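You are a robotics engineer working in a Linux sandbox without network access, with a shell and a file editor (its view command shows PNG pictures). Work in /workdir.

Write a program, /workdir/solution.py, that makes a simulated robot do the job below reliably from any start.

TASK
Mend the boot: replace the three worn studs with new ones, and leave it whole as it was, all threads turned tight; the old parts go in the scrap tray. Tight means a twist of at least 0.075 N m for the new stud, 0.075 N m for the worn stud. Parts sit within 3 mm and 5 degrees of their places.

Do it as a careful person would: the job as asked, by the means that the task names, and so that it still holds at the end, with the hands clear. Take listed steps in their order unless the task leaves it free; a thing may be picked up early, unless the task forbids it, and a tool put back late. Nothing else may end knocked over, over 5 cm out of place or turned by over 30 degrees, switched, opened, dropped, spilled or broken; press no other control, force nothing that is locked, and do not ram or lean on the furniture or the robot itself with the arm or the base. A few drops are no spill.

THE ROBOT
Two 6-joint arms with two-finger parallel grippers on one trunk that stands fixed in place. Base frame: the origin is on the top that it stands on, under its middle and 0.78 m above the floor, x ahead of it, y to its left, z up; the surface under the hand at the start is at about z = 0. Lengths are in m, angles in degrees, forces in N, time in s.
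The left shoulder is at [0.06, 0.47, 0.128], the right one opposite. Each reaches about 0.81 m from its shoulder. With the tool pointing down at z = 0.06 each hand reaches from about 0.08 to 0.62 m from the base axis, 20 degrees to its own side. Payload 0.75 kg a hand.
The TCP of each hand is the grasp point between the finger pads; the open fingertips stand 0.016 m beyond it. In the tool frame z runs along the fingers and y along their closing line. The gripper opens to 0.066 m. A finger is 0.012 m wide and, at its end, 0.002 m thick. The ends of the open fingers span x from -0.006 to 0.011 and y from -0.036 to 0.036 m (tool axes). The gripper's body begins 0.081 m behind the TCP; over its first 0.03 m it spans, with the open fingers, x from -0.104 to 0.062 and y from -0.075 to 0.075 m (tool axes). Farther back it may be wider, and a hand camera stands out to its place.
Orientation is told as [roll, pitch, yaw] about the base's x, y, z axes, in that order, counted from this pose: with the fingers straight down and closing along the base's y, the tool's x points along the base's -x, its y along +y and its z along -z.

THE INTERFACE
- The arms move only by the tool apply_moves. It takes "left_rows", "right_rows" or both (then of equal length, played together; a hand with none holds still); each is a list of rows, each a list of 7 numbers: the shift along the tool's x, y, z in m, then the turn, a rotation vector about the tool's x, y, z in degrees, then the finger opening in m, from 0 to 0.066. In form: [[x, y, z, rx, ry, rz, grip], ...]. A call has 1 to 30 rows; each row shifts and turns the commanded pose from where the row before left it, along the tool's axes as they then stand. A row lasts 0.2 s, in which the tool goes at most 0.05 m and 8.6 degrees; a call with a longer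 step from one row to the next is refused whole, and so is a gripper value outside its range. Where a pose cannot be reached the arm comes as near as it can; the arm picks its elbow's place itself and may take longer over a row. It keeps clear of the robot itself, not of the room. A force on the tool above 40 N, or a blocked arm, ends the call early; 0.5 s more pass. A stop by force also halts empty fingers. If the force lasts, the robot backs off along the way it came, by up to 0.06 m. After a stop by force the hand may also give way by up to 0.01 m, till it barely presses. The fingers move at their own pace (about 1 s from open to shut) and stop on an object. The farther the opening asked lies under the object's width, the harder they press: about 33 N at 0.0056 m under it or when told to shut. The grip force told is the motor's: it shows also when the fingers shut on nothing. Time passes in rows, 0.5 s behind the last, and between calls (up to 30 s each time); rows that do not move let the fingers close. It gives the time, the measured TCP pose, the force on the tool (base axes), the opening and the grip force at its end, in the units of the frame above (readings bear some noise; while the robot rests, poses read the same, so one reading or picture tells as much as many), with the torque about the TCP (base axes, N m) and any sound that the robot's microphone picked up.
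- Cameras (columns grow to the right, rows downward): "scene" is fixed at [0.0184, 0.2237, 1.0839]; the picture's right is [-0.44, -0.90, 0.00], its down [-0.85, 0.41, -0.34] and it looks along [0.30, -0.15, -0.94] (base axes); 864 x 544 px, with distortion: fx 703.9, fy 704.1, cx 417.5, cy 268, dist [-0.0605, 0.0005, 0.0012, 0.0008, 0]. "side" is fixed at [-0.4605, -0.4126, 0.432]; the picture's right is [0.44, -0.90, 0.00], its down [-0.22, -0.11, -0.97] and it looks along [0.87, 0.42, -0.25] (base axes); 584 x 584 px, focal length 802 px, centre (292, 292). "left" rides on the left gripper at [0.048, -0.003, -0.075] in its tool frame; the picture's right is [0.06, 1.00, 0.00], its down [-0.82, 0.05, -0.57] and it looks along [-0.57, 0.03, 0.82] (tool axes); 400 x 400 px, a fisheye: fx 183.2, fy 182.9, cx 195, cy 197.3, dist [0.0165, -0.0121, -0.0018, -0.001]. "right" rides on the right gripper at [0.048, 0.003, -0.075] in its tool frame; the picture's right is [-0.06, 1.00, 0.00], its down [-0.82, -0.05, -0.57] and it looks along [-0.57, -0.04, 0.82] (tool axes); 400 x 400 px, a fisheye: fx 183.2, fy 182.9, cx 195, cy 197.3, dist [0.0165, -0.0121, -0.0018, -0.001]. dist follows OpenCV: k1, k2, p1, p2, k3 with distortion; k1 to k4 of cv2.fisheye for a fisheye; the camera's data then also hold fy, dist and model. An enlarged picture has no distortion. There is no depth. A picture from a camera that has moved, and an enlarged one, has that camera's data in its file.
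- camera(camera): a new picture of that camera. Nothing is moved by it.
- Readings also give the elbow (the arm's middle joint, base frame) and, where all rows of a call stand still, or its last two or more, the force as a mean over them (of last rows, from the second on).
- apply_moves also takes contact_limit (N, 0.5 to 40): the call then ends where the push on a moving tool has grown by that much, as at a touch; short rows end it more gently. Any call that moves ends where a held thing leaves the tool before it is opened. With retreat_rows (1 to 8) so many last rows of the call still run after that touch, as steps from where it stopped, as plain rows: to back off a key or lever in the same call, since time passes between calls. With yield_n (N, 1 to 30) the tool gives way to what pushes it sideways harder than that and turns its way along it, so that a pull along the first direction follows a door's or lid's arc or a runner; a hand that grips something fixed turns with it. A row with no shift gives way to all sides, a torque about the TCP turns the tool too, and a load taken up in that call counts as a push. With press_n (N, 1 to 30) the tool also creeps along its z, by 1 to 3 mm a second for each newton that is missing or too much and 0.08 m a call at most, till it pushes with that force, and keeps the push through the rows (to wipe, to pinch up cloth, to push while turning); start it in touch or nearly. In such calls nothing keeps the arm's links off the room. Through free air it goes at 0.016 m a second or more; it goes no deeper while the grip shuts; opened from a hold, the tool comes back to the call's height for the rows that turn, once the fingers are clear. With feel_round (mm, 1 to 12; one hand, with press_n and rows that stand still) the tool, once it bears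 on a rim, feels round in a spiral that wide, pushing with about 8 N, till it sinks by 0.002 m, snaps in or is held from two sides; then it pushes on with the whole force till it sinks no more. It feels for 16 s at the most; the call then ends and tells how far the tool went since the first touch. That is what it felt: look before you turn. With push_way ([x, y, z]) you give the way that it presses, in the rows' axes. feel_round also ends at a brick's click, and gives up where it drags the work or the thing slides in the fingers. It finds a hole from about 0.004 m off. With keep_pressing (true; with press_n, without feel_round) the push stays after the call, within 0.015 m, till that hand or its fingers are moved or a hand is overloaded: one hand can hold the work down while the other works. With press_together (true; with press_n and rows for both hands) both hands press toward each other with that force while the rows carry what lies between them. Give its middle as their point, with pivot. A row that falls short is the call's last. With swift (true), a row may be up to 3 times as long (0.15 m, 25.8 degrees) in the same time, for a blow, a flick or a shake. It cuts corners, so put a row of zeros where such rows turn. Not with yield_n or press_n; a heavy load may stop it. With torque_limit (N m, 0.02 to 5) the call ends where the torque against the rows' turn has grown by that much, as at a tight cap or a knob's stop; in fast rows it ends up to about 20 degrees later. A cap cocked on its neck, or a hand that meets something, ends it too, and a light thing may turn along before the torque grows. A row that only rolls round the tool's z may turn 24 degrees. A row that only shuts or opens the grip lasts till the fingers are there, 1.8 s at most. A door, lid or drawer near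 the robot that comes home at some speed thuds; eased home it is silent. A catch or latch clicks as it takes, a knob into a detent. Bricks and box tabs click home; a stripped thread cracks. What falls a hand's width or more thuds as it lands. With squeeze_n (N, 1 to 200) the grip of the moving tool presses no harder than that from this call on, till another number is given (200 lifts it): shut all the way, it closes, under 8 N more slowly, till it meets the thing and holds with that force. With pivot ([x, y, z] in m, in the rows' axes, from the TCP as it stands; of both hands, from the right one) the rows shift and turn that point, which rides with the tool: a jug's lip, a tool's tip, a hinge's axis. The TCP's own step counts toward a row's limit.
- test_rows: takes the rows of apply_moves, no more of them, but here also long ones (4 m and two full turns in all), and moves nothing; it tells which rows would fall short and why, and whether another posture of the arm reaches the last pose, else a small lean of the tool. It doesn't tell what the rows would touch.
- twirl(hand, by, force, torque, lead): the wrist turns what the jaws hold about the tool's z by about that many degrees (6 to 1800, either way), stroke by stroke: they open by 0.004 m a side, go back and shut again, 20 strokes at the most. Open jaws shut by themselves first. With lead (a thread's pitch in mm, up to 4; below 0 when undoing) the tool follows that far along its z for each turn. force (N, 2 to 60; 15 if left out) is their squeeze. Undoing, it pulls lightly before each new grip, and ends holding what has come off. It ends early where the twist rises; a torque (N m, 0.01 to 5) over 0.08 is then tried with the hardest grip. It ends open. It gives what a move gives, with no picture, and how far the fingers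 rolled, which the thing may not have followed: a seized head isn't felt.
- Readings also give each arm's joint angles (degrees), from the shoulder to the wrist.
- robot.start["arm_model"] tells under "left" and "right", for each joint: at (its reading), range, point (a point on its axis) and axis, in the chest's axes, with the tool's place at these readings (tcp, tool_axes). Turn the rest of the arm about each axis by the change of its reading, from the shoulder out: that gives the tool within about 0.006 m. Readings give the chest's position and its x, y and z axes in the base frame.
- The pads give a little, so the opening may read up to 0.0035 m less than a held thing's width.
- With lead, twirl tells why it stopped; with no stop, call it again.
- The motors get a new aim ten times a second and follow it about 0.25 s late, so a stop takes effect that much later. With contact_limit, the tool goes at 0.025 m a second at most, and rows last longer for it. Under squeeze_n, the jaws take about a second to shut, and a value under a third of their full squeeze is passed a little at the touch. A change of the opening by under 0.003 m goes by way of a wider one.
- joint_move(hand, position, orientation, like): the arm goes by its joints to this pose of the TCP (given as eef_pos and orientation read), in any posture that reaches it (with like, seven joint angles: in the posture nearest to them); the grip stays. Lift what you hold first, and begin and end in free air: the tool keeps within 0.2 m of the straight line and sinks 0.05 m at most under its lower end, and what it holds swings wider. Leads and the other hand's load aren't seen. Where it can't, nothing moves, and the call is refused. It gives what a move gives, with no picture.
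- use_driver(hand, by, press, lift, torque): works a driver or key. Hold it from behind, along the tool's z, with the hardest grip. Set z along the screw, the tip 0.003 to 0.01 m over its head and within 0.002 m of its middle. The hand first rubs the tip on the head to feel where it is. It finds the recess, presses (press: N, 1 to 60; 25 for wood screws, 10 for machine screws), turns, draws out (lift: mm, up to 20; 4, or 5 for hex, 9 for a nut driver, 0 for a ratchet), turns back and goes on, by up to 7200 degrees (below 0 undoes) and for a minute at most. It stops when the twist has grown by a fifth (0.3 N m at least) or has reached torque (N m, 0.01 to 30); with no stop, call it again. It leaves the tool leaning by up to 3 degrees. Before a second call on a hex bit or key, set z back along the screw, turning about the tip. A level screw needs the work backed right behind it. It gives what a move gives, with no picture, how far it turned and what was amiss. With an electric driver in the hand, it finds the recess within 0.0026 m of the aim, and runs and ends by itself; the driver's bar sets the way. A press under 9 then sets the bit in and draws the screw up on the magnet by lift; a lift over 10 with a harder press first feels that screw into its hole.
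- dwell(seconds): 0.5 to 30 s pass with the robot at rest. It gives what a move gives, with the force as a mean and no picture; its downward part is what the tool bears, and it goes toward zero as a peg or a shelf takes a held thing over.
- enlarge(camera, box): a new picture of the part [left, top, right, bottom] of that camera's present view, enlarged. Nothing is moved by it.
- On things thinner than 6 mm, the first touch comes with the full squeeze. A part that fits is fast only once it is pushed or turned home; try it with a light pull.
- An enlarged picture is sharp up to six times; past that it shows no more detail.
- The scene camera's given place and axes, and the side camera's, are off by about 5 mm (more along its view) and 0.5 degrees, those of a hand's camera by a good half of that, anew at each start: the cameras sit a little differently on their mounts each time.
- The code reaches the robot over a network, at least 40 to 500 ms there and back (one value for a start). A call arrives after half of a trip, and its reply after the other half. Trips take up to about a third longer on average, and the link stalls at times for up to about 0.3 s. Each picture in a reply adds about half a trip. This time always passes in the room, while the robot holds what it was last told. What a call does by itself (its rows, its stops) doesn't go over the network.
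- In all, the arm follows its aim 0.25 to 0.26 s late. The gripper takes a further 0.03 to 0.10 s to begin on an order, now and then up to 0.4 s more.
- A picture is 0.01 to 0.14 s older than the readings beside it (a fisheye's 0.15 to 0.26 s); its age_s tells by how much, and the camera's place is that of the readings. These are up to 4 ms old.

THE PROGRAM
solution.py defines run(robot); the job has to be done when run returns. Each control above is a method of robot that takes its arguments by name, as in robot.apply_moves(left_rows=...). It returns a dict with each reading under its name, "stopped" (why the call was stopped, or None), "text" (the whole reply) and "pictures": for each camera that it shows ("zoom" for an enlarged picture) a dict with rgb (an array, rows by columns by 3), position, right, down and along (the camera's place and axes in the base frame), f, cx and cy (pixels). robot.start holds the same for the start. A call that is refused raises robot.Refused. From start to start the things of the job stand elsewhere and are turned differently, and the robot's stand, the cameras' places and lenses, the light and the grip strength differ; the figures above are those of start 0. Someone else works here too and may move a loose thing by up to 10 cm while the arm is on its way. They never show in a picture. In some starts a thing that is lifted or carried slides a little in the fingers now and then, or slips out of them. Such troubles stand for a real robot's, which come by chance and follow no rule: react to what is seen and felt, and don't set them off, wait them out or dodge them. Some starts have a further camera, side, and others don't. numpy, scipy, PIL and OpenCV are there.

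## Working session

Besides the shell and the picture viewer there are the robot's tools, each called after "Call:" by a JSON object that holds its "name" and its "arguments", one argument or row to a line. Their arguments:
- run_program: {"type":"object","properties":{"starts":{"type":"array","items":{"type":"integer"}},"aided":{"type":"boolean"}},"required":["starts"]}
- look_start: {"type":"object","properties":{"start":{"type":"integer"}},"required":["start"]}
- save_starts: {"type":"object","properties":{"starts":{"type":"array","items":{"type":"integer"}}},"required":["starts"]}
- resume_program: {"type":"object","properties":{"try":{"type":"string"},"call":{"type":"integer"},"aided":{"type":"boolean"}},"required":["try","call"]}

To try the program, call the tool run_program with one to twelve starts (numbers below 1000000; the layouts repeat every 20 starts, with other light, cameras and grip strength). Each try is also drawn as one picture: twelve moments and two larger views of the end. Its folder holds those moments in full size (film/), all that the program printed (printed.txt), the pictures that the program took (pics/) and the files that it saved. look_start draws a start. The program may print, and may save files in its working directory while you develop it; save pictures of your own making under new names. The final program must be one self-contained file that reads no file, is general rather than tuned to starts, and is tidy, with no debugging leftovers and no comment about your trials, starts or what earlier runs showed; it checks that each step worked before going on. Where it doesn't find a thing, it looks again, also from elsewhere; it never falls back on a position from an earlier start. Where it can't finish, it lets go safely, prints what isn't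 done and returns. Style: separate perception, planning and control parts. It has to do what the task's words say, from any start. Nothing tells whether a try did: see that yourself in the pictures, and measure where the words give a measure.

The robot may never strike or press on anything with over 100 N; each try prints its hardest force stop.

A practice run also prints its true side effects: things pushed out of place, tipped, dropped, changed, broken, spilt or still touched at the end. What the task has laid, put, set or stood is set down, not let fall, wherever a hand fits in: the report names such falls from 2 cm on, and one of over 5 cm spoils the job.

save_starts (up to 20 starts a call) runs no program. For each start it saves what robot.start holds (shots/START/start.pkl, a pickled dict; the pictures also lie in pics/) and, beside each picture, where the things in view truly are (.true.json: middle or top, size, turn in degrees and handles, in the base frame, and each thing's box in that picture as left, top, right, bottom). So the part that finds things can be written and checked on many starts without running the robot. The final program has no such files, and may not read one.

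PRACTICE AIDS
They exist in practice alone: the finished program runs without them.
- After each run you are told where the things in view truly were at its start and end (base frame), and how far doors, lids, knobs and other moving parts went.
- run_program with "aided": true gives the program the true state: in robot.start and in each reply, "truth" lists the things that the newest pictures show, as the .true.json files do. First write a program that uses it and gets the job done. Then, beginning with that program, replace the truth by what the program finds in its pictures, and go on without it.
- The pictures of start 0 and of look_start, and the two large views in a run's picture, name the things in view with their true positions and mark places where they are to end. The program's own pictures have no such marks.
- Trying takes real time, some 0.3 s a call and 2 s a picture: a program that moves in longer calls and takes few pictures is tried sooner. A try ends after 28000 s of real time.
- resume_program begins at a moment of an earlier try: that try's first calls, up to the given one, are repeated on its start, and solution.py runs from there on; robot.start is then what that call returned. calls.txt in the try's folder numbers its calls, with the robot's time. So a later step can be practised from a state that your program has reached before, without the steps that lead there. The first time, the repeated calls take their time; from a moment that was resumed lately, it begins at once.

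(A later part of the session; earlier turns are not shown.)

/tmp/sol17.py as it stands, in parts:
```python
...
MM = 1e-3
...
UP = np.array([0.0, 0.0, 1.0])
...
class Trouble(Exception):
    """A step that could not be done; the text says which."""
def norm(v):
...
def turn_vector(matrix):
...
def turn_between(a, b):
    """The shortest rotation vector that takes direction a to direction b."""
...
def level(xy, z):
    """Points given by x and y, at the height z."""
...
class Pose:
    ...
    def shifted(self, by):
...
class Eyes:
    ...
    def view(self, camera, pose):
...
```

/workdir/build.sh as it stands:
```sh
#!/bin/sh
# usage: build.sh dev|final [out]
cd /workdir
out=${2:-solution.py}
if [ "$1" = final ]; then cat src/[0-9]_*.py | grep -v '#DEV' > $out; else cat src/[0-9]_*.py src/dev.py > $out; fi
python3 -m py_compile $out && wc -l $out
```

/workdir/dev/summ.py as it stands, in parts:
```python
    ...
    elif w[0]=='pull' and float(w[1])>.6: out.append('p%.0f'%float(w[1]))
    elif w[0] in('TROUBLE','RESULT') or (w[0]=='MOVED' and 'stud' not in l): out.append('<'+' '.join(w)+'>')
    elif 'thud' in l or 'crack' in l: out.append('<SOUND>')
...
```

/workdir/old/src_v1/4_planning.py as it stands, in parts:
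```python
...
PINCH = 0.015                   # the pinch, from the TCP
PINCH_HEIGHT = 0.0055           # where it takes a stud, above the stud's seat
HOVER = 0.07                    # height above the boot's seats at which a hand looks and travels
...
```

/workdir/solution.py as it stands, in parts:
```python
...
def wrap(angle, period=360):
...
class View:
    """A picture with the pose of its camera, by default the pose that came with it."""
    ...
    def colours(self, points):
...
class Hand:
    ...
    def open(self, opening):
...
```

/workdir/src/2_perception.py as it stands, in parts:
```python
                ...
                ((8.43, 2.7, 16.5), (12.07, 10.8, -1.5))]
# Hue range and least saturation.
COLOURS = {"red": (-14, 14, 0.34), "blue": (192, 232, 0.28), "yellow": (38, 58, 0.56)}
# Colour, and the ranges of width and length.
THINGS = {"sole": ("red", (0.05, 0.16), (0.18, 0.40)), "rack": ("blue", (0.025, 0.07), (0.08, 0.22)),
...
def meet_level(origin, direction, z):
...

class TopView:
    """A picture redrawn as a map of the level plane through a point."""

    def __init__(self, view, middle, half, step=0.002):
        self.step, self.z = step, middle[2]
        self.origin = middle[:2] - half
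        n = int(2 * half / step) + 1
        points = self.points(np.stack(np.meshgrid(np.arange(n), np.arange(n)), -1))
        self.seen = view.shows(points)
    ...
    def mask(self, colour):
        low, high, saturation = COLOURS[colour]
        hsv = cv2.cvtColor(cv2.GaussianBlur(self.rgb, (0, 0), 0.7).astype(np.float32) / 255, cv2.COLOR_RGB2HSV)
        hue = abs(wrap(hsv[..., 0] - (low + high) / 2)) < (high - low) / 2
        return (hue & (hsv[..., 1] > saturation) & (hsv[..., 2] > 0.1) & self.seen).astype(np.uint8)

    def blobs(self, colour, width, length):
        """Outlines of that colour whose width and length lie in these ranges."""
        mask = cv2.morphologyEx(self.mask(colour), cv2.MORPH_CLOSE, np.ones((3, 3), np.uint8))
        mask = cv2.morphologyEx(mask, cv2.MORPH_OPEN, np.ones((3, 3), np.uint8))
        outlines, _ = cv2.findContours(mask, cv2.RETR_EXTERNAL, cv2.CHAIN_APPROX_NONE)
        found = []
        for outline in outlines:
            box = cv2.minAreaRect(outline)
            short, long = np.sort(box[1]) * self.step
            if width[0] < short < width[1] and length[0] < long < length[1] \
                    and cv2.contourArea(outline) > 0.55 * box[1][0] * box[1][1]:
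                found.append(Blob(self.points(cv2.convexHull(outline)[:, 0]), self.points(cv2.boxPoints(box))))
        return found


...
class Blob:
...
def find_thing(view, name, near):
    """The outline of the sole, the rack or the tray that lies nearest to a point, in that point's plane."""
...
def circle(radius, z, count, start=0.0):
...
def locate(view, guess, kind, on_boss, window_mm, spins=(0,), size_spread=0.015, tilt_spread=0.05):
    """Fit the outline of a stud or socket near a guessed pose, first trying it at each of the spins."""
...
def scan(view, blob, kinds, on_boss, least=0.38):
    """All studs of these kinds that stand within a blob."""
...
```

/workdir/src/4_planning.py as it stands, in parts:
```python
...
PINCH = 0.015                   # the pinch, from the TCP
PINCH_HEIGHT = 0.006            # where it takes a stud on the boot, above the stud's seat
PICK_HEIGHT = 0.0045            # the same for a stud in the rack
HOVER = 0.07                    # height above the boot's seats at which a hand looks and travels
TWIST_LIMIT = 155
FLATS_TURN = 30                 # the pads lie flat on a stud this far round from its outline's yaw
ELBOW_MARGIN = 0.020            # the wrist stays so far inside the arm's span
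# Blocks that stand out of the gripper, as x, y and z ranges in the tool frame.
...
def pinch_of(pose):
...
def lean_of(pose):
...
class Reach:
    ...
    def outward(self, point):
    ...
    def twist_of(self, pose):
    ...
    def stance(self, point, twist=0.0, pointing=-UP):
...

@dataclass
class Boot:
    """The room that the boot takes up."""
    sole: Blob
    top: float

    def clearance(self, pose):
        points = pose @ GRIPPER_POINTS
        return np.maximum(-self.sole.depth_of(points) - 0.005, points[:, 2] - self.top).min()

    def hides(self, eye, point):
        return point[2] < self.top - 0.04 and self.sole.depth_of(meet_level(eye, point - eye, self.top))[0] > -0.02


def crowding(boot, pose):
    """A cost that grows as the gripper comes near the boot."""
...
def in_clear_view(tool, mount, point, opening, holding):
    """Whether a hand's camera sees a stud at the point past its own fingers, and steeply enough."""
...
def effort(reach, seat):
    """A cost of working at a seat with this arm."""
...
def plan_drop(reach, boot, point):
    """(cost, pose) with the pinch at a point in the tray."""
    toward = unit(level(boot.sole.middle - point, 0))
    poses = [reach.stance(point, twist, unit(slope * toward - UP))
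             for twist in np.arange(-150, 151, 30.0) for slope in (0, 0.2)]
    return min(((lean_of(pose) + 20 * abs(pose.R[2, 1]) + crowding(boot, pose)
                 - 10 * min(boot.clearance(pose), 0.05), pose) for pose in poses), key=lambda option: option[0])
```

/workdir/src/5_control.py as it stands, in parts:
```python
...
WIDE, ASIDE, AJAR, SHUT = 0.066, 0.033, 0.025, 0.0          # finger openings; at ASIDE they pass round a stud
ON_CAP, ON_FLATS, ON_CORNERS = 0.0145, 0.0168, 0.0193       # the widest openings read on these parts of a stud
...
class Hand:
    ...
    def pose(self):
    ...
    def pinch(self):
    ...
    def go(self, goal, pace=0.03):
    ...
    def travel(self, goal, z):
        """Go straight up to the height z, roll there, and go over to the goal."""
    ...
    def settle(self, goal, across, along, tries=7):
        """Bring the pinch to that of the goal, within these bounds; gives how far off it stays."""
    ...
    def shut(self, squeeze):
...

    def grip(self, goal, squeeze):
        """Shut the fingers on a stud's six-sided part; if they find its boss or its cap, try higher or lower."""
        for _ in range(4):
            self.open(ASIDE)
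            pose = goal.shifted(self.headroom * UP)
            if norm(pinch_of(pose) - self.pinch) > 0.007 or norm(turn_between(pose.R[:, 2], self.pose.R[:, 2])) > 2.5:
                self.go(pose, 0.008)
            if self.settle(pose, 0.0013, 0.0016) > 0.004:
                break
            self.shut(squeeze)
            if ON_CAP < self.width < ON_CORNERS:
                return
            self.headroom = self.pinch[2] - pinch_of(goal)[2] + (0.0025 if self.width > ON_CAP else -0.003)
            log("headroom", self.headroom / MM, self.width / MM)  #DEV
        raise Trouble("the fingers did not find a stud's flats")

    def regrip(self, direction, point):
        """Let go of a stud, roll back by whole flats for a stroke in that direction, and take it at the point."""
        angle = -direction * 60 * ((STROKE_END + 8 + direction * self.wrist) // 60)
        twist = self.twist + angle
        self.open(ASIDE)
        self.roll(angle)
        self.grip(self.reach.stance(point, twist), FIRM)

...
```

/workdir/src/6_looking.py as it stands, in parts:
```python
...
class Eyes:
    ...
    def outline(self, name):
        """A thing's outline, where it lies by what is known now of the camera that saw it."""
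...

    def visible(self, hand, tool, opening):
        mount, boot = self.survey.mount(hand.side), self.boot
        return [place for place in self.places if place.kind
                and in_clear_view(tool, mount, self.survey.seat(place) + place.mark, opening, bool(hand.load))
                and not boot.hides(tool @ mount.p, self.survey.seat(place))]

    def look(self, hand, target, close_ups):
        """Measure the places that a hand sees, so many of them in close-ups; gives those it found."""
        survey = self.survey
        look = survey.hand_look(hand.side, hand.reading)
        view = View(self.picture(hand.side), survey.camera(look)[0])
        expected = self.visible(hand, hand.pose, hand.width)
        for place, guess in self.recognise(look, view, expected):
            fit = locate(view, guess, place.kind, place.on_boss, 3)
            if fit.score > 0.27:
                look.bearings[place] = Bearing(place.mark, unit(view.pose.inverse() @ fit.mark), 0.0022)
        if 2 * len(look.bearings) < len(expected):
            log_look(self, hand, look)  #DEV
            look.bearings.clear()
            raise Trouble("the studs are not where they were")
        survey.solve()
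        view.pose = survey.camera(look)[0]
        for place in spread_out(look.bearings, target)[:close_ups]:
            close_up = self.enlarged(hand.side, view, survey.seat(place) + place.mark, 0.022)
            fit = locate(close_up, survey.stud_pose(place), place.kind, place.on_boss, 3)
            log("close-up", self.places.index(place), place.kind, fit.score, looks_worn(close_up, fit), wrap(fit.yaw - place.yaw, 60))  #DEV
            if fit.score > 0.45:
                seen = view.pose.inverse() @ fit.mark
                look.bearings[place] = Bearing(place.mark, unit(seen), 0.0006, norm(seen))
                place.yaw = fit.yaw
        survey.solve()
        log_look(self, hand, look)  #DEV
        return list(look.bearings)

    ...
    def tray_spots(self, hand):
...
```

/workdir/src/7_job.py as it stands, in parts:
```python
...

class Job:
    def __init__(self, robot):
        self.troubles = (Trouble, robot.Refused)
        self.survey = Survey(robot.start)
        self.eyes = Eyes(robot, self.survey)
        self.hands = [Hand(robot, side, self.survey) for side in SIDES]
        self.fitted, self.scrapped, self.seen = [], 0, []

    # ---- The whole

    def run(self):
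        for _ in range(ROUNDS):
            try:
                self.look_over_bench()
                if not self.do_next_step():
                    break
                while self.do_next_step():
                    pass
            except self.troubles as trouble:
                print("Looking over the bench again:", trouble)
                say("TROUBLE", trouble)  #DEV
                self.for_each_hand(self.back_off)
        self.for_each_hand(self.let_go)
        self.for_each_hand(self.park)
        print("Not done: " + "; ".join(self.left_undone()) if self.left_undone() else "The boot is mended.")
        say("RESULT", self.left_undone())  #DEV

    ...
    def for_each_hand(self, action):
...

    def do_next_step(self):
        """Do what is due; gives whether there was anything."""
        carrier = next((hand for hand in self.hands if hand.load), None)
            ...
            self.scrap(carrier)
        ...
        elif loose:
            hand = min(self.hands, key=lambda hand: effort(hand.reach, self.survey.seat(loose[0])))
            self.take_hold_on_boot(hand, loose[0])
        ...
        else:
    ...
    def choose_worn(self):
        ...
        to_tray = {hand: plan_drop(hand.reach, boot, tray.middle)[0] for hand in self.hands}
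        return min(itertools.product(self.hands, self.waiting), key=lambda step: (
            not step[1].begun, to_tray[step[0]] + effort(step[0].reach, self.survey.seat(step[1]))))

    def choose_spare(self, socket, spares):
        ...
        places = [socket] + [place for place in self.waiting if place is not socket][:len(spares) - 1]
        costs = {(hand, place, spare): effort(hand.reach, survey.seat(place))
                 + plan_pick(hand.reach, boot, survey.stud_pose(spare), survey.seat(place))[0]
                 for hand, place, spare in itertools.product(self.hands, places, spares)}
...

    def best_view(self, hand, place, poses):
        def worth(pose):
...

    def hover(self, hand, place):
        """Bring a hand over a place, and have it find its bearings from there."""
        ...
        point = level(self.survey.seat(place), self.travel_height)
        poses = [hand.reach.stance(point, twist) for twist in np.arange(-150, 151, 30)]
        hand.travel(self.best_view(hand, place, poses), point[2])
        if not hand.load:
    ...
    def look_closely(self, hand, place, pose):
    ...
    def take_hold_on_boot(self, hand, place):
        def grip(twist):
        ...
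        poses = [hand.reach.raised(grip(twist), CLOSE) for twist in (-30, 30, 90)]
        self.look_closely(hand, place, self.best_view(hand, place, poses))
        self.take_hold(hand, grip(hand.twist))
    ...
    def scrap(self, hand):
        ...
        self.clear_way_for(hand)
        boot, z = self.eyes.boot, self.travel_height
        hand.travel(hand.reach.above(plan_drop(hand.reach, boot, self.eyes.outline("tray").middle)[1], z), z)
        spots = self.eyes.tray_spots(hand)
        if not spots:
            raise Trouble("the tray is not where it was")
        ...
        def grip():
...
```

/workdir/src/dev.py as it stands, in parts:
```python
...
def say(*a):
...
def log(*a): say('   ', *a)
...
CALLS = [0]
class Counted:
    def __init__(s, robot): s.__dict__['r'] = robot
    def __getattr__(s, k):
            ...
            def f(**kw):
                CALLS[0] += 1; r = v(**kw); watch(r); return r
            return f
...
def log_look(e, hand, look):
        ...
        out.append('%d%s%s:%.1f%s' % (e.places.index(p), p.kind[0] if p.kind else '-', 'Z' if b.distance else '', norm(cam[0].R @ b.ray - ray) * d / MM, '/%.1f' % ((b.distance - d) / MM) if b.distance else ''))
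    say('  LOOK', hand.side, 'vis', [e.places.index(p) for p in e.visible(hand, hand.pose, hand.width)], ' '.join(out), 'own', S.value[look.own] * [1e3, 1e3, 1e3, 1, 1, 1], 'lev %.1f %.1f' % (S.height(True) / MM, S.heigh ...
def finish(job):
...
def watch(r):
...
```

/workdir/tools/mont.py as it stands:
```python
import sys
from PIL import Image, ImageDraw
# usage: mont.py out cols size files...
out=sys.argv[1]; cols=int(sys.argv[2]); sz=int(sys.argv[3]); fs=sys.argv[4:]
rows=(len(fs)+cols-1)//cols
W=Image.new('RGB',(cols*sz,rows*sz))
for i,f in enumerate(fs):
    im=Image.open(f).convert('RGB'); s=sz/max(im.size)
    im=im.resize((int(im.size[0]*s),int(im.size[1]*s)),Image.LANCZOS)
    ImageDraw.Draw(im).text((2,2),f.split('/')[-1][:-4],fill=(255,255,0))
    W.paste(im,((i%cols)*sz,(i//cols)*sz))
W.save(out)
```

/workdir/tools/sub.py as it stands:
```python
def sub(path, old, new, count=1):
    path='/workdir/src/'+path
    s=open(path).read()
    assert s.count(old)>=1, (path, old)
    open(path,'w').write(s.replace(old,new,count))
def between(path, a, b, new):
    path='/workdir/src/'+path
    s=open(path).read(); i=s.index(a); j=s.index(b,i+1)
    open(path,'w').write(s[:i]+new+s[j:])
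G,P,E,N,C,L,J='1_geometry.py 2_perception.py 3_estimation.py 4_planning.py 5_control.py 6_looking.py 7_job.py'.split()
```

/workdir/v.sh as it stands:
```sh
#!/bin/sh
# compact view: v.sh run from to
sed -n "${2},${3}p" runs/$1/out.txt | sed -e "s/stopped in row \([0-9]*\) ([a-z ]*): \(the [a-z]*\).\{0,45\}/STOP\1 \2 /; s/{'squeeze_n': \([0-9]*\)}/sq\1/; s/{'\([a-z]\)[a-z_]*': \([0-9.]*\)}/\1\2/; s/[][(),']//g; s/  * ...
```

```bash
cd /workdir && n=$(grep -n "TROUBLE" runs/024_start410/out.txt | sed -n 1p | cut -d: -f1); sh v.sh 024_start410 $((n-8)) $((n+1)) | grep -v "aim" | cut -c1-170; grep " tray " runs/024_start410/out.txt | grep -v -E "TROUBLE|over" | head -5; ls runs/024_start410/pics | grep left.png | tail -14 | tr '\n' ' '; echo; n=$(grep -n "TROUBLE" runs/024_start400/out.txt | sed -n 1p | cut -d: -f1); sh v.sh 024_start400 $((n-44)) $((n+1)) | grep -v -E "aim|settle" | cut -c1-170
```

```text
=== scrap left
 #398 t729 l n8 361.3 84.8 207.8 L1.0 w-150 el53 g15.4 F -3.5 4.2 -4.2 Tz 0.00 worn 0.361 0.084 0.21 -75.0 1 
 #399 t733 l n14 361.1 84.8 208.1 L1.1 w154 el53 g15.4 F 1.7 0.1 0.7 Tz -0.03 worn 0.361 0.084 0.21 -19.0 1 
 #400 t736 l n13 266.9 -142.1 205.1 L35.7 w149 el42 g15.4 F 2.1 -7.2 2.3 Tz 0.02 worn 0.271 -0.142 0.207 -36.0 35 worn 0.261 -0.139 0.026 -62.0 0 
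 MOVED worn stud 271. -142. 207. -36 35 #401
 tray 269.5 -140.4 27.2 None
TROUBLE the tray is not where it was
 #402 t739 l n9 267.2 -140.7 270.9 L43.9 w148 el43 g15.4 F 1.5 -5. 2.7 Tz 0.00 worn 0.271 -0.141 0.271 -32.0 43 worn 0.261 -0.139 0.026 -62.0 0 
    tray [ 270.  -142.5   31.4] [ 270.  -140.5   31.4]
    tray [ 269.3 -143.2   30.3] [ 271.3 -141.2   30.3]
    tray [ 269.5 -140.4   27.2] None
    tray [ 270.6 -140.7   27.2] None
    tray [ 270.8 -140.7   27.2] None
000_left.png 393_left.png 401_left.png 450_left.png 459_left.png 468_left.png 477_left.png 486_left.png 495_left.png 504_left.png 513_left.png 522_left.png 532_left.png 558_left.png 
 #333 t566 r n3 416.3 -84. 148.9 L2.4 w148 el42 g15.5 F 5.7 6.4 7.9 Tz 0.33 new 0.414 -0.091 0.148 -99.0 0 
 slack -1.9
 tight True 11.2
 #334 t567 r n1 416.1 -84. 149.5 L2.4 w150 el42 g32.3 F -5.9 -8.3 -4. Tz 0.04 
=== take out right 361.2 41.8 141.3
 MOVED new stud 414. -91. 148. -99 0 #335
 #335 t570 r n9 415.2 -84.5 212.2 L5.4 w150 el41 g32.3 F -4.1 -5.8 -4.9 Tz -0.01 
 #336 t572 r n9 359.5 44.9 209.2 L22.1 w150 el41 g32.3 F -0.7 -1. -2.3 Tz -0.05 
 #337 t573 r n1 359.7 44.9 208.5 L22.2 w150 el41 g65.5 F 4.1 8.5 3.6 Tz -0.02 
 close-up 2 worn 0.758 True -0.487
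 close-up 4 new 0.576 False -0.123
 LOOK right vis 0 2 3 4 8 0n:0.3 8n:0.2 2wZ:0.0/2.1 4nZ:0.1/-1.7 3n:0.5 own 0. -0.1 0. 0. -0. 0. lev 141.9 26.1 brd -0.1 1.1 0.1
 #341 t576 r n2 360.1 44.2 209.2 L22.2 w120 el41 g65.5 F 1.6 3.4 1.1 Tz -0.01 
 #342 t577 r n5 363.5 41.8 174.9 L18.0 w120 el41 g65.5 F 6.2 11.1 3.5 Tz -0.01 
 close-up 2 worn 0.723 True -0.224
 close-up 1 new 0.632 False 3.07
 close-up 8 new 0.642 False 0.388
 LOOK right vis 1 2 8 8nZ:0.3/-0.7 2wZ:0.0/1.2 1nZ:0.3/-1.0 own -0.1 -0.1 -1.2 0.2 0. 0.1 lev 142.0 26.1 brd -0.1 0.8 0.1
 #347 t580 r n1 363.3 41.3 169.9 L17.8 w120 el42 g32.6 F 2.3 3.6 -1.6 Tz 0.01 
 #348 t581 r n5 361. 42.2 163.2 L16.7 w120 el41 g32.6 F 3.5 6.7 3.5 Tz 0.01 
 #349 t583 r n5 361.2 41.9 159.4 L16.6 w120 el42 g32.6 F -1.6 -3. -1. Tz -0.01 
 #350 t585 r n6 360.9 40.9 145.5 L14.8 w120 el42 g32.6 F -2.2 -4.1 -1.7 Tz 0.04 
 #351 t586 r n4 361.1 42.3 151. L15.4 w120 el41 g32.6 F 3.2 4.9 3.7 Tz -0.02 
 #352 t588 r n4 361.4 42.3 147. L15.3 w120 el42 g32.6 F -0.2 1.5 0.5 Tz 0.02 
 #353 t588 r n1 sq200 361.5 41.8 148. L15.1 w120 el42 g16.1 F -4.4 -8.5 0.4 Tz 0.02 worn 0.36 0.035 0.145 -180.0 0 
 #354 t591 r n8 361.2 41.5 148.8 L15.0 w61 el41 g16.3 F 0.2 -0.5 0.5 Tz -0.04 worn 0.36 0.035 0.145 -121.0 0 
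 slack 59.3
 #355 t592 r n1 361.9 42.3 146.4 L15.2 w61 el42 g33.2 F 1.1 3.3 1.3 Tz -0.02 
 #356 t593 r n3 361.6 41.7 146.1 L14.9 w120 el41 g33.2 F -0.7 -2.6 -1.9 Tz -0.02 
 #357 t594 r n5 360.6 41.5 148.8 L14.8 w121 el41 g33.2 F -1.4 -3.4 -1.8 Tz -0.02 
 #358 t596 r n1 sq20 360.5 41.8 151.1 L15.1 w121 el40 g15.1 F -2.7 -5.9 -0.4 Tz 0.02 worn 0.36 0.035 0.145 -121.0 0 
 #359 t598 r n12 357.2 42.9 157.5 L15.4 w-66 el40 g0.0 F -3.9 -7. -2.6 Tz -0.04 STOP10 the held 6 0.035 0.145 -4.0 0 
TROUBLE a stud slipped out of the fingers
 #360 t601 r n9 356.7 45.4 207. L21.8 w-65 el40 g0.0 F 5.2 9.3 3.1 Tz 0.00 worn 0.36 0.035 0.145 -4.0 0 
```

View /workdir/runs/024_start410/pics/401_left.png

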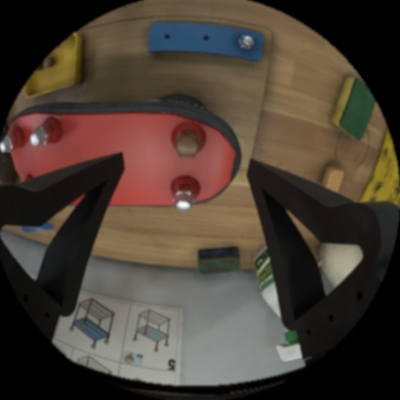

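View /workdir/runs/024_start410/pics/000_scene.png

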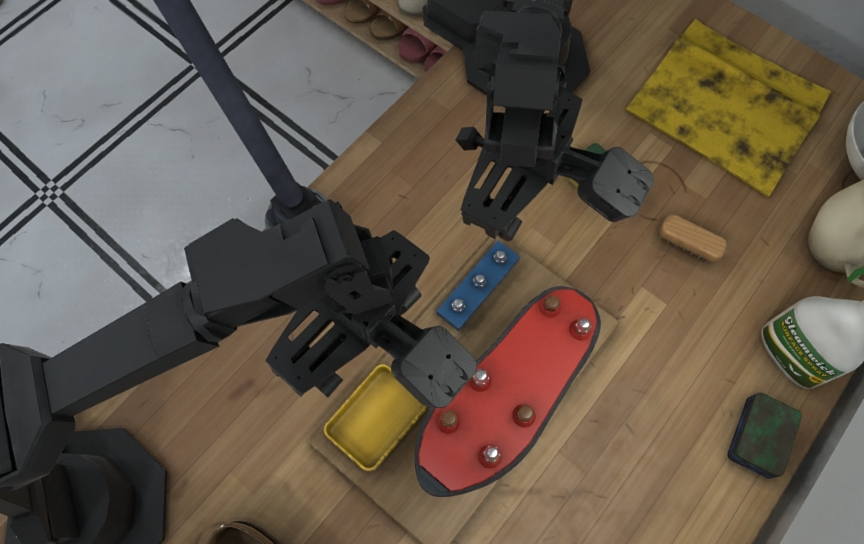

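View /workdir/runs/024_start410/pics/450_left.png

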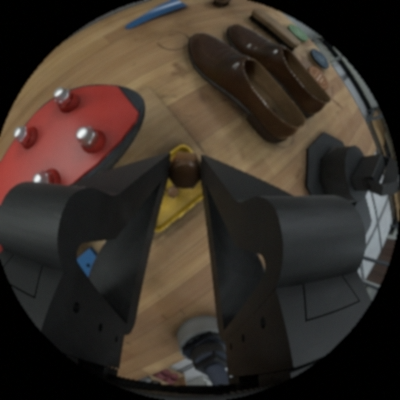

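```bash
cd /workdir && for d in runs/02[234]_*; do echo -n "${d#runs/} "; grep "    tray " $d/out.txt | head -3 | sed -e "s/[][]//g; s/  */ /g" | awk '{printf "| %.0f %.0f -> %.0f %.0f ", $2,$3,$5,$6}'; echo; done; ls runs/023_start306/pics | grep scene.png
```

```text
022_start210 | 268 -142 -> 265 -140 | 266 -142 -> 266 -141 | 266 -140 -> 260 -139 
022_start216 | 271 10 -> 274 10 | 267 10 -> 270 10 | 266 10 -> 268 11 
022_start219 | 262 -38 -> 267 -38 | 265 -41 -> 267 -42 | 264 -41 -> 266 -42 
022_start233 | 262 -190 -> 263 -189 | 266 -189 -> 266 -189 | 268 -192 -> 274 -192 
023_start301 | 267 -84 -> 266 -86 | 274 -86 -> 273 -92 | 275 -87 -> 275 -90 
023_start302 | 273 -200 -> 272 -200 | 272 -196 -> 274 -195 | 271 -195 -> 275 -194 
023_start303 | 268 -84 -> 270 -82 | 272 -88 -> 272 -86 | 274 -89 -> 276 -84 
023_start304 | 270 -86 -> 274 -87 | 267 -86 -> 267 -87 | 270 -87 -> 273 -88 
023_start305 | 266 -89 -> 268 -87 | 264 -88 -> 264 -88 | 266 -88 -> 269 -86 
023_start306 | 267 -169 -> 267 -194 | 269 -168 -> 268 -193 | 270 -166 -> 270 -194 
023_start307 | 266 -88 -> 268 -88 | 269 -88 -> 271 -86 | 270 -90 -> 272 -89 
023_start308 | 269 -88 -> 274 -89 | 268 -86 -> 267 -87 | 270 -89 -> 273 -89 
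024_start400 | 265 -177 -> 267 -182 | 269 -182 -> 270 -184 | 272 -182 -> 272 -183 
024_start409 | 278 -196 -> 275 -192 | 267 -189 -> 268 -188 | 265 -189 -> 266 -188 
024_start410 | 270 -142 -> 270 -140 | 269 -143 -> 271 -141 | 270 -140 -> 0 0 
024_start411 | 275 -88 -> 271 -89 | 271 -89 -> 268 -89 | 271 -88 -> 267 -90 
024_start412 | 269 -98 -> 268 -94 | 270 -95 -> 270 -95 | 270 -94 -> 272 -92 
024_start413 | 260 -189 -> 259 -189 | 263 -189 -> 263 -189 | 263 -188 -> 263 -187 
024_start414 | 270 -88 -> 270 -91 | 269 -84 -> 270 -85 | 271 -86 -> 271 -88 
024_start415 | 272 -83 -> 274 -84 | 270 -88 -> 270 -88 | 270 -88 -> 270 -89 
024_start417 | 269 -91 -> 270 -94 | 269 -88 -> 275 -85 | 271 -90 -> 275 -89 
024_start418 | 276 -89 -> 290 -88 | 273 -93 -> 273 -91 | 272 -93 -> 286 -90 
000_scene.png
003_scene.png
585_scene.png
588_scene.png
```

```bash
cd /workdir && ls runs/024_start418/pics | grep -E "left.png|right.png" | tr '\n' ' '; grep -n -B2 "    tray " runs/024_start418/out.txt | grep "#" | cut -c1-90; python3 tools/mont.py /tmp/m.png 2 600 runs/023_start306/pics/003_scene.png runs/024_start400/pics/003_scene.png
```

```text
000_left.png 000_right.png 010_left.png 018_left.png 087_left.png 092_left.png 115_left.png 121_left.png 132_left.png 138_left.png 212_right.png 219_right.png 273_right.png 277_right.png 295_right.png 301_right.png 312_right.png 318_right.png 400_left.png 404_left.png 461_left.png 466_left.png 484_left.png 490_left.png 500_left.png 506_left.png 588_left.png 589_right.png 112-  MOVED worn stud [269. -89. 210.] 52 26 #69
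401-  #232 t418 r n7  [272.2 -92.5 207.9] lean 11.7 w-150 el85 g15.3 F [2.6 5.1 1.4] Tz 0.
717-  #410 t738 l n11  [270.8 -92.8 208.8] lean 26.3 w112 el42 g15.5 F [ 0.1 -1.5 -0.7] TzTraceback (most recent call last):
  File "/workdir/tools/mont.py", line 8, in <module>
    im=Image.open(f).convert('RGB'); s=sz/max(im.size)
       ~~~~~~~~~~^^^
    fp = builtins.open(filename, "rb")
FileNotFoundError: [Errno 2] No such file or directory: 'runs/024_start400/pics/003_scene.png'
```

View /tmp/m.png

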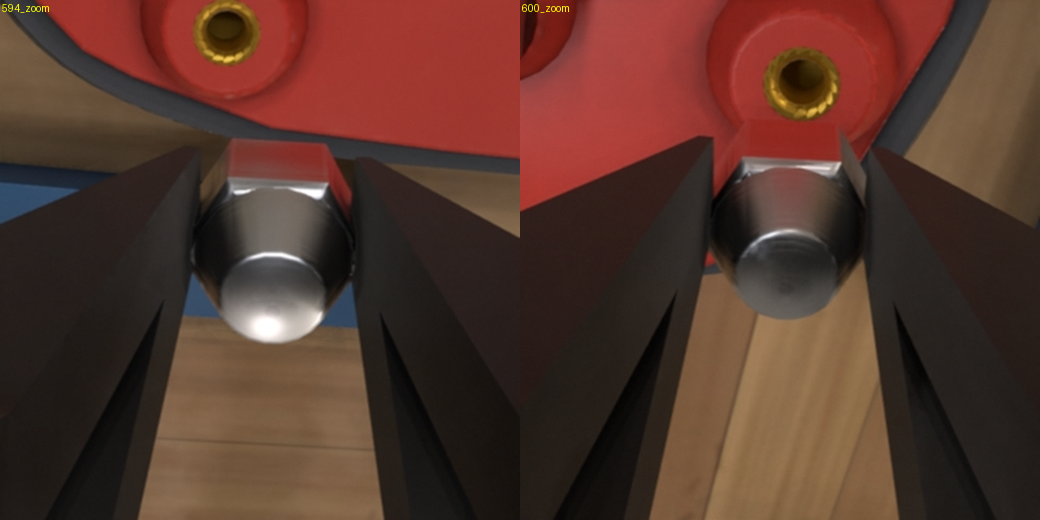

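```bash
cd /workdir && python3 tools/mont.py /tmp/m.png 1 860 runs/023_start306/pics/003_scene.png
```

```text
(no output)
```

View /tmp/m.png

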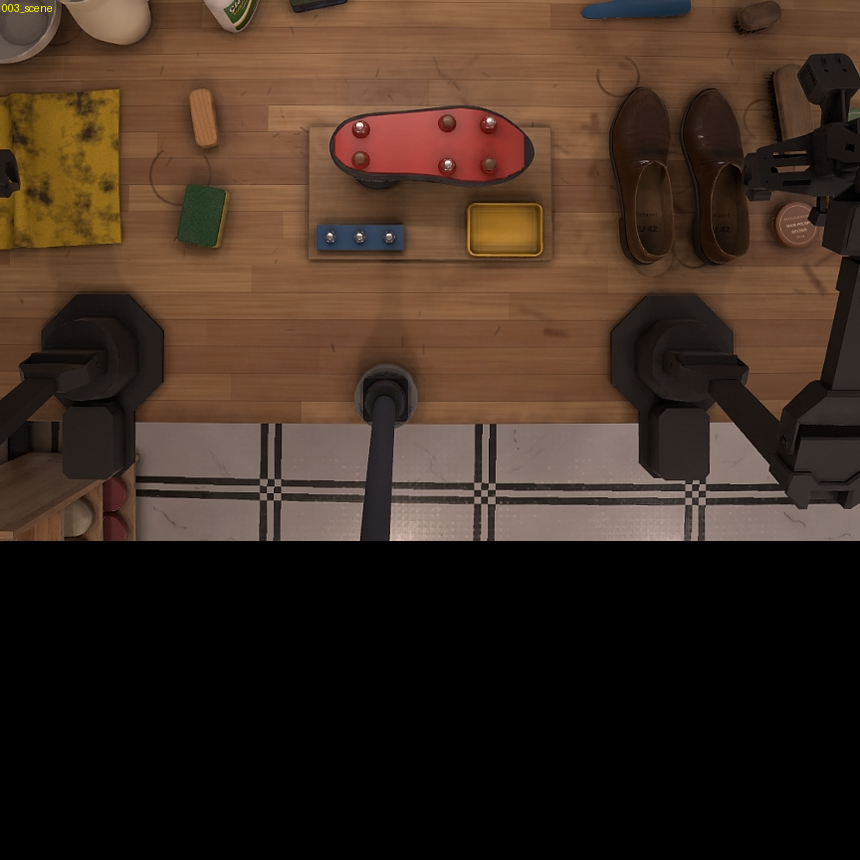

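```bash
cd /workdir && ls shots | wc -l && ls shots/0 shots/0/pics runs/023_start306 && cat runs/023_start306/pics/003_scene.json | head -c 600
```

```text
20
runs/023_start306:
calls.txt
film
film.png
out.txt
pics
printed.txt
sheet.png
solution.py

shots/0:
pics
start.pkl

shots/0/pics:
000_left.json
000_left.png
000_left.true.json
000_right.json
000_right.png
000_right.true.json
000_scene.json
000_scene.png
000_scene.true.json
000_side.json
000_side.png
000_side.true.json
{"position": [0.1703, -0.0423, 1.1009], "right": [-0.0002, -1.0, 0.005], "down": [-0.9994, 0.0, -0.036], "along": [0.036, -0.005, -0.9993], "f": 673.1, "cx": 417.5, "cy": 268.0, "fy": 673.3, "dist": [-0.0605, 0.0005, 0.0012, 0.0008, 0], "model": "radial", "age_s": 0.041}
```

```bash
cd /workdir && cat > dev/col.py <<'E'
import sys,glob,json,numpy as np,cv2
sys.path.insert(0,'/workdir')
import solution as S
from PIL import Image
DY={**{k:0.1 for k in range(20)},0:0,2:0,6:0,9:0,13:0,10:.05,19:.15,16:.2}
def load(f):
    p=json.load(open(f[:-4]+'.json')); p['rgb']=np.array(Image.open(f).convert('RGB')); return p
def scenes():
    seen={}
    for d in sorted(glob.glob('/workdir/runs/0[12]*')):
        n=int(d.split('start')[1]); f=sorted(glob.glob(d+'/pics/*_scene.png'))
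        if int(d.split('/')[-1][:3])>=17 and len(f)>1: seen[n]=f[1]
    for d in glob.glob('/workdir/shots/*'): seen.setdefault(int(d.split('/')[-1]),d+'/pics/000_scene.png')
    return seen
def patch(v,c,hx,hy):
    g=np.stack(np.meshgrid(np.linspace(-hx,hx,15),np.linspace(-hy,hy,25),[0]),-1)[:,:,0]+c
    return v.colours(g).reshape(-1,3).astype(np.float32)
def hsv(a): return cv2.cvtColor(a[None]/255,cv2.COLOR_RGB2HSV)[0]
if __name__=='__main__':
  R=[]
  for n,f in sorted(scenes().items()):
    dy=DY[n%20]; v=S.View(load(f)); row=[n]
    for c,hx,hy in(((.268,-.19+dy,.02),.025,.04),((.30,-.05+dy,.012),.008,.025),((.383,-.03+dy,.133),.02,.03),((.255,.02+dy,.025),.008,.008)):
        a=patch(v,np.array(c),hx,hy); h=hsv(a); h=h[h[:,2]>.18] if (h[:,2]>.18).sum()>20 else h
        row+=[np.median(S.wrap(h[:,0]-40)+40 if c[0]>.26 else h[:,0]),np.median(h[:,1])]
    R.append(row)
  R=np.array(R); np.set_printoptions(precision=2,suppress=True)
  print(len(R),'n trayH S | boardH S | soleH S | rackH S'); print(np.percentile(R,[0,5,50,95,100],axis=0)); print(R[np.argsort(R[:,1])[:6]]); print(R[np.argsort(-R[:,3])[:4]])
E
python3 dev/col.py
```

```text
50 n trayH S | boardH S | soleH S | rackH S
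[[  0.    36.     0.59  25.88   0.04  -0.9    0.41 180.     0.08]
 [  2.45  39.64   0.65  29.63   0.29   0.31   0.45 207.8    0.43]
 [204.5   43.87   0.7   34.17   0.41   3.85   0.63 210.59   0.54]
 [414.55  47.29   0.74  38.18   0.48   5.39   0.69 213.02   0.61]
 [418.    48.53   0.75 201.82   0.54   5.71   0.7  215.     0.65]]
[[306.    36.     0.75  25.88   0.54   3.93   0.59 215.     0.4 ]
 [207.    38.65   0.74  28.57   0.49   4.44   0.63 211.67   0.46]
 [400.    39.34   0.74  29.33   0.48   4.32   0.66 211.43   0.48]
 [ 12.    40.     0.71  30.81   0.46   4.85   0.68 210.     0.52]
 [200.    40.4    0.74  30.     0.48   2.12   0.61 212.09   0.51]
 [  9.    41.16   0.74  32.2    0.48   5.36   0.7  208.     0.49]]
[[ 17.    46.05   0.68 201.82   0.15   3.26   0.63 210.     0.6 ]
 [  8.    44.65   0.68  60.     0.04   4.29   0.62 210.55   0.57]
 [ 14.    48.53   0.65  38.18   0.29   2.79   0.6  211.11   0.64]
 [418.    47.41   0.7   38.18   0.36   3.49   0.64 210.     0.65]]
```

```bash
cd /workdir && cat > dev/col2.py <<'E'
from col import *
np.set_printoptions(precision=2,suppress=True,linewidth=150)
sc=scenes(); pics=[(n,f) for n,f in sc.items() if 'runs' in f]
for name,c,hx,hy in(('tray',(.268,-.19,.02),.025,.04),('board',(.30,-.05,.012),.008,.025),('bench',(.17,-.05,0),.02,.15),('sole',(.383,-.03,.133),.02,.03),('rack',(.255,.02,.025),.008,.008)):
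    R=[]
    for n,f in pics:
        v=S.View(load(f)); a=patch(v,np.array(c)+[0,DY[n%20],0],hx,hy)+4
        l=np.log(a); R.append(np.r_[np.percentile(l[:,0]-l[:,1],[10,50,90]),np.percentile(l[:,1]-l[:,2],[10,50,90]),np.median(a.max(1))])
    R=np.array(R); print(name,len(R)); print(np.percentile(R,[0,50,100],axis=0))
E
cd dev && python3 col2.py
```

```text
tray 30
[[  0.1    0.14   0.15   0.47   0.7    0.89 107.  ]
 [  0.19   0.2    0.22   0.83   0.95   1.02 134.  ]
 [  0.33   0.35   0.36   0.94   1.03   1.16 160.  ]]
board 30
[[  0.09   0.13   0.14   0.04   0.17   0.19  68.  ]
 [  0.17   0.18   0.2    0.28   0.3    0.32  85.  ]
 [  0.33   0.35   0.8    0.35   0.38   0.41 103.  ]]
bench 30
[[  0.14   0.15   0.17   0.17   0.19   0.2   95.  ]
 [  0.19   0.21   0.23   0.29   0.31   0.33 114.  ]
 [  0.34   0.37   0.39   0.36   0.38   0.41 134.  ]]
sole 30
[[  0.49   0.52   0.53  -0.02  -0.01   0.   141.  ]
 [  0.83   0.87   0.92   0.08   0.1    0.12 157.5 ]
 [  0.96   0.98   1.01   0.14   0.17   0.18 199.  ]]
rack 30
[[ -0.62  -0.59  -0.56  -0.43  -0.42  -0.41  75.  ]
 [ -0.44  -0.42  -0.37  -0.32  -0.3   -0.27  93.  ]
 [ -0.25  -0.23   0.21  -0.26  -0.24   0.31 131.  ]]
```

```bash
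cd /workdir && PYTHONPATH=tools python3 - <<'E'
from sub import *
between(P,'# Hue range and least saturation.','# Colour, and the ranges','''# Colours, by the logarithms of red over green and of green over blue.
COLOURS = {"red": lambda rg, gb: (rg - gb > 0.27) & (gb > -0.2),
           "blue": lambda rg, gb: (rg + gb < -0.27) & (gb < -0.1),
           "yellow": lambda rg, gb: (gb > 0.58) & (abs(rg - 0.25) < 0.3)}
''')
between(P,'''        low, high, saturation = COLOURS[colour]''','''
    def blobs''','''        rgb = cv2.GaussianBlur(self.rgb, (0, 0), 0.7)
        return (COLOURS[colour](*colour_ratios(rgb)) & (rgb.max(-1) > 25) & self.seen).astype(np.uint8)
''')
sub(P,'''class TopView:''','''def colour_ratios(rgb):
    red, green, blue = np.log(np.moveaxis(rgb, -1, 0) + 4.0)
    return red - green, green - blue


class TopView:''')
E
sh build.sh dev; cat > dev/col3.py <<'E'
from col import *
np.set_printoptions(precision=2,suppress=True,linewidth=170)
R=[];K={'new':[],'worn':[]}
for n,f in sorted(scenes().items()):
    if 'runs' not in f: continue
    dy=DY[n%20]; v=S.View(load(f)); row=[n]
    for name,c in(('sole',(.383,-.071,.133)),('rack',(.255,.043,.03)),('tray',(.268,-.19,.03))):
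        c=np.array(c)+[0,dy,0]; b=S.find_thing(v,name,c)
        if b is None: print(n,name,'missing'); row+=[np.nan]*3; continue
        e=sorted([S.norm(b.corners[0]-b.corners[1]),S.norm(b.corners[1]-b.corners[2])]); row+=[e[0]*1e3,e[1]*1e3,S.norm(b.middle-c)*1e3]
        if name=='sole': sole=b
    R.append(row)
    z=S.View(load(sorted(glob.glob(f.rsplit('/',1)[0]+'/*_zoom.png'))[0]),v.pose)
    fits=S.scan(z,sole,('new','worn'),True)
    if sorted(x.kind for x in fits)!=['new']*3+['worn']*3: print(n,[x.kind for x in fits])
    for x in fits:
        seat=S.meet_level(z.pose.p,x.pose.p-z.pose.p,.133)
        o=S.locate(z,S.Pose(seat,np.eye(3)),'new' if x.kind=='worn' else 'worn',True,6,S.ANY_SPIN,.06)
        def col(s):
            top=np.vstack([S.circle(r,S.HEX_HEIGHT+2,24)[0] for r in(2,3.5,5,6.5,7.5)])*1e-3
            a=z.colours((s.pose@top)[None]); h,sa,_=cv2.cvtColor(a.astype(np.float32)/255,cv2.COLOR_RGB2HSV)[0].T; u,w=S.colour_ratios(a[0])
            return [np.mean((h>12)&(h<55)&(sa>.2)),np.median(w),np.mean(w>.22)]
        K[x.kind].append([n,x.score,x.score-o.score]+col(x)+col(o))
print(np.nanpercentile(np.array(R),[0,50,100],axis=0))
for k in K: print(k); print(np.percentile(np.array(K[k]),[0,3,50,97,100],axis=0))
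E
cd dev && time python3 col3.py
```

```text
1855 solution.py
[[200.   108.   274.     1.41  36.   134.     1.    88.   122.     1.  ]
 [303.5  110.   280.     8.88  38.72 138.     8.51  90.   124.     9.05]
 [418.   112.   286.    16.49  42.   142.    19.42  94.   132.    18.  ]]
new
[[200.     0.56   0.05   0.    -0.09   0.     0.    -0.09   0.  ]
 [200.67   0.57   0.08   0.01  -0.03   0.     0.01  -0.03   0.  ]
 [303.5    0.73   0.13   0.12   0.02   0.     0.12   0.02   0.  ]
 [417.33   0.8    0.18   0.23   0.08   0.07   0.23   0.08   0.07]
 [418.     0.82   0.2    0.31   0.08   0.13   0.32   0.08   0.13]]
worn
[[200.     0.55   0.07   0.61   0.13   0.08   0.62   0.13   0.07]
 [200.67   0.58   0.08   0.7    0.14   0.2    0.69   0.15   0.2 ]
 [303.5    0.68   0.13   1.     0.29   0.79   1.     0.29   0.78]
 [417.33   0.75   0.21   1.     0.35   0.96   1.     0.35   0.96]
 [418.     0.77   0.27   1.     0.37   0.98   1.     0.37   0.98]]
real	1m53.983s
user	1m52.392s
sys	0m2.026s
```

```bash
cd /workdir && PYTHONPATH=tools python3 - <<'E'
from sub import *
sub(N,'PINCH_HEIGHT = 0.006 ','PINCH_HEIGHT = 0.005 ')
sub(N,'PICK_HEIGHT = 0.0045 ','PICK_HEIGHT = 0.0035 ')
between(C,'    def grip(self','    def regrip','''    def grip(self, goal, squeeze):
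        """Shut the fingers on a stud's six-sided part; if they find its boss or its cap, try higher or lower."""
        for tries_left in range(4, -1, -1):
            self.open(ASIDE)
            pose = goal.shifted(self.headroom * UP)
            if norm(pinch_of(pose) - self.pinch) > 0.007 or norm(turn_between(pose.R[:, 2], self.pose.R[:, 2])) > 2.5:
                self.go(pose, 0.008)
            if self.settle(pose, 0.0013, 0.0016) > 0.004:
                continue
            self.shut(squeeze)
            height = self.pinch[2] - pinch_of(goal)[2]
            log("gripped", (height - self.headroom) / MM, self.width / MM)  #DEV
            if not ON_CAP < self.width < ON_CORNERS:
                self.headroom = height + (0.0025 if self.width > ON_CAP else -0.003)
                log("headroom", self.headroom / MM, self.width / MM)  #DEV
            elif height < self.headroom + 0.0025 or not tries_left:
                return
        raise Trouble("the fingers did not find a stud's flats")

''')
between(L,'    def visible(self','    def look(self','''    def sees(self, hand, tool, point):
        """Whether a hand's camera would see a point, were the tool at that pose."""
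        mount = self.survey.mount(hand.side)
        return in_clear_view(tool, mount, point, hand.width if hand.load else WIDE, bool(hand.load)) \\
            and not self.boot.hides(tool @ mount.p, point)

    def visible(self, hand, tool):
        return [place for place in self.places if place.kind and self.sees(hand, tool, self.survey.seat(place) + place.mark)]

''')
sub(L,'self.visible(hand, hand.pose, hand.width)','self.visible(hand, hand.pose)')
sub('dev.py','e.visible(hand, hand.pose, hand.width)','e.visible(hand, hand.pose)')
between(J,'    def best_view(self','    def hover(self','''    def choose_view(self, hand, place, poses, worth):
        """The pose to look from: one of much worth, but not one from which an attempt has failed."""
        def rating(pose):
            repeats = sum(norm(pose.p - failed.view.p) < 0.06 and norm(turn_vector(pose.R @ failed.view.R.T)) < 45
                          for failed in self.failed)
            return worth(pose) - 3 * repeats - crowding(boot, pose) - abs(hand.reach.twist_of(pose) - hand.wrist) / 400
        boot = self.eyes.boot
        self.attempt = Attempt(hand, place, max(poses, key=rating))
        return self.attempt.view

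    def view_of_place(self, hand, place, poses):
        def worth(pose):
            seen = self.eyes.visible(hand, pose)
            return sum(1 if other.on_boot == place.on_boot else 0.2 for other in seen) + 5 * (place in seen)
        return self.choose_view(hand, place, poses, worth)

    def view_of_tray(self, hand):
        def worth(pose):
            return 2 * sum(self.eyes.sees(hand, pose, corner) for corner in tray.corners) - lean_of(pose) / 20 \\
                - 5 * norm(pinch_of(pose) - above)
        tray = self.eyes.outline("tray")
        above = level(tray.middle, self.travel_height)
        return self.choose_view(hand, None, [hand.reach.stance(above - back * hand.reach.outward(above), twist)
                                             for back in (0, 0.05, 0.1) for twist in TWISTS], worth)

''')
sub(J,'''for twist in np.arange(-150, 151, 30)]
        hand.travel(self.best_view(''','''for twist in TWISTS]
        hand.travel(self.view_of_place(''')
sub(J,'self.look_closely(hand, place, self.best_view(hand, place, poses))','self.look_closely(hand, place, self.view_of_place(hand, place, poses))')
sub(N,'for twist in np.arange(-150, 151, 30.0) for slope','for twist in TWISTS for slope')
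sub(N,'TWIST_LIMIT = 155\n','TWIST_LIMIT = 155\nTWISTS = np.arange(-150, 151, 30.0)\n')
sub(J,'''        boot, z = self.eyes.boot, self.travel_height
        hand.travel(hand.reach.above(plan_drop(hand.reach, boot, self.eyes.outline("tray").middle)[1], z), z)
        spots = self.eyes.tray_spots(hand)
''','''        hand.travel(self.view_of_tray(hand), self.travel_height)
        boot, spots = self.eyes.boot, self.eyes.tray_spots(hand)
''')
sub(J,'''class Job:''','''@dataclass
class Attempt:
    """A hand's go at a place (None: the tray), with the pose that it looked from."""
    hand: Hand
    place: Place
    view: Pose


class Job:''')
sub(J,'''        self.fitted, self.scrapped, self.seen = [], 0, []
''','''        self.fitted, self.scrapped, self.seen = [], 0, []
        self.attempt, self.failed = None, []
''')
sub(J,'''                self.for_each_hand(self.back_off)
''','''                if self.attempt:
                    self.failed.append(self.attempt)
                self.attempt = None
                self.for_each_hand(self.back_off)
''')
sub(J,'''    def do_next_step(self):''','''    def setbacks(self, hand, place):
        """A cost that grows with each failure of this hand at this place."""
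        return 5 * sum(failed.hand is hand and failed.place is place for failed in self.failed)

    def cost(self, hand, place):
        return effort(hand.reach, self.survey.seat(place)) + self.setbacks(hand, place)

    def do_next_step(self):''')
sub(J,'key=lambda hand: effort(hand.reach, self.survey.seat(loose[0])))','key=lambda hand: self.cost(hand, loose[0]))')
sub(J,'''        return min(itertools.product(self.hands, self.waiting), key=lambda step: (
            not step[1].begun, to_tray[step[0]] + effort(step[0].reach, self.survey.seat(step[1]))))''','''        return min(itertools.product(self.hands, self.waiting),
                   key=lambda step: (not step[1].begun, to_tray[step[0]] + self.cost(*step)))''')
sub(J,'''(hand, place, spare): effort(hand.reach, survey.seat(place))
''','''(hand, place, spare): self.cost(hand, place) + self.setbacks(hand, spare)
''')
sub(N,'''point[2] < self.top - 0.04 and''','''point[2] < self.top - 0.05 and''')
E
sh build.sh dev; grep -n "hand.open(WIDE)" -B6 -A4 src/7_job.py; grep -n "def look_closely" -A5 src/7_job.py
```

```text
1898 solution.py
194-        """Bring a hand over a place, and have it find its bearings from there."""
195-        self.clear_way_for(hand)
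196-        point = level(self.survey.seat(place), self.travel_height)
197-        poses = [hand.reach.stance(point, twist) for twist in TWISTS]
198-        hand.travel(self.view_of_place(hand, place, poses), point[2])
199-        if not hand.load:
200:            hand.open(WIDE)
201-        self.eyes.look(hand, place, 2)
202-        if hand.side not in self.eyes.calibrated and not hand.load:
203-            self.eyes.calibrate(hand)
204-
208:    def look_closely(self, hand, place, pose):
209-        hand.travel(pose, 0)
210-        if place not in self.eyes.look(hand, place, 3):
211-            raise Trouble("a stud is not where it was")
212-
213-    def take_hold(self, hand, grip):
```

```bash
cd /workdir && cat >> src/dev.py <<'E'


# ---- fault injection (dev only)
FAULTS = set(open_faults) if 'open_faults' in globals() else set()
STATE = {}
def setup_faults(robot):
    seed = int(abs(robot.start['pictures']['scene']['position'][0]) * 1e4) + int(abs(robot.start['left_eef_pos'][0]) * 1e4)
    STATE.update(rng=np.random.default_rng(seed), stops=0, scenes=0)
    STATE['faults'] = FAULT_SETS[seed % len(FAULT_SETS)]
    say('FAULT', STATE['faults'])
def inject(k, kw, r):
    F, rng = STATE['faults'], STATE['rng']
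    if k == 'apply_moves' and 'stops' in F and STATE['stops'] < 5 and 'torque_limit' not in kw and CALLS[0] > 10 and rng.random() < 1 / 85:
        STATE['stops'] += 1; r = dict(r, stopped='faked stop')
    if k in ('camera', 'enlarge') and kw['camera'] == 'scene':
        STATE['scenes'] += k == 'camera'
        pics = {n: dict(p) for n, p in r['pictures'].items()}; r = dict(r, pictures=pics)
        for p in pics.values():
            if 'blind' in F: p['rgb'] = p['rgb'] * 0
            if 'board' in F and STATE['scenes'] == 1:
                if 'shift' not in STATE:
                    a = rng.uniform(0, 6.28); STATE['shift'] = rng.uniform(.02, .1) * np.array([np.cos(a), np.sin(a), 0]); say('FAULT shift', STATE['shift'] / MM)
                p['position'] = list(np.array(p['position']) + STATE['shift'])
    return r
_scrap = Job.scrap
def scrap(self, hand):
    if 'tray' in STATE['faults'] and not STATE.get('tray'):
        a = STATE['rng'].uniform(0, 6.28); d = .09 * np.array([np.cos(a), np.sin(a), 0]); STATE['tray'] = 1; say('FAULT tray', d / MM)
        b, look, old = self.eyes.things['tray']; self.eyes.things['tray'] = (Blob(b.outline + d, b.corners + d), look, old)
    _scrap(self, hand)
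Job.scrap = scrap
E
PYTHONPATH=tools python3 - <<'E'
from sub import *
sub('dev.py','FAULTS = set(open_faults) if \'open_faults\' in globals() else set()\n','FAULT_SETS = [("stops", "board", "tray")]\n')
sub('dev.py',"r = v(**kw); watch(r); return r","r = v(**kw); watch(r); return inject(k, kw, r)")
sub('dev.py',"def __init__(s, robot): s.__dict__['r'] = robot","def __init__(s, robot): s.__dict__['r'] = robot; setup_faults(robot)")
E
sed -i "s/elif w\[0\] in('TROUBLE','RESULT')/elif w[0] in('TROUBLE','RESULT','FAULT')/" dev/summ.py
sh build.sh dev
```

```text
1929 solution.py
```

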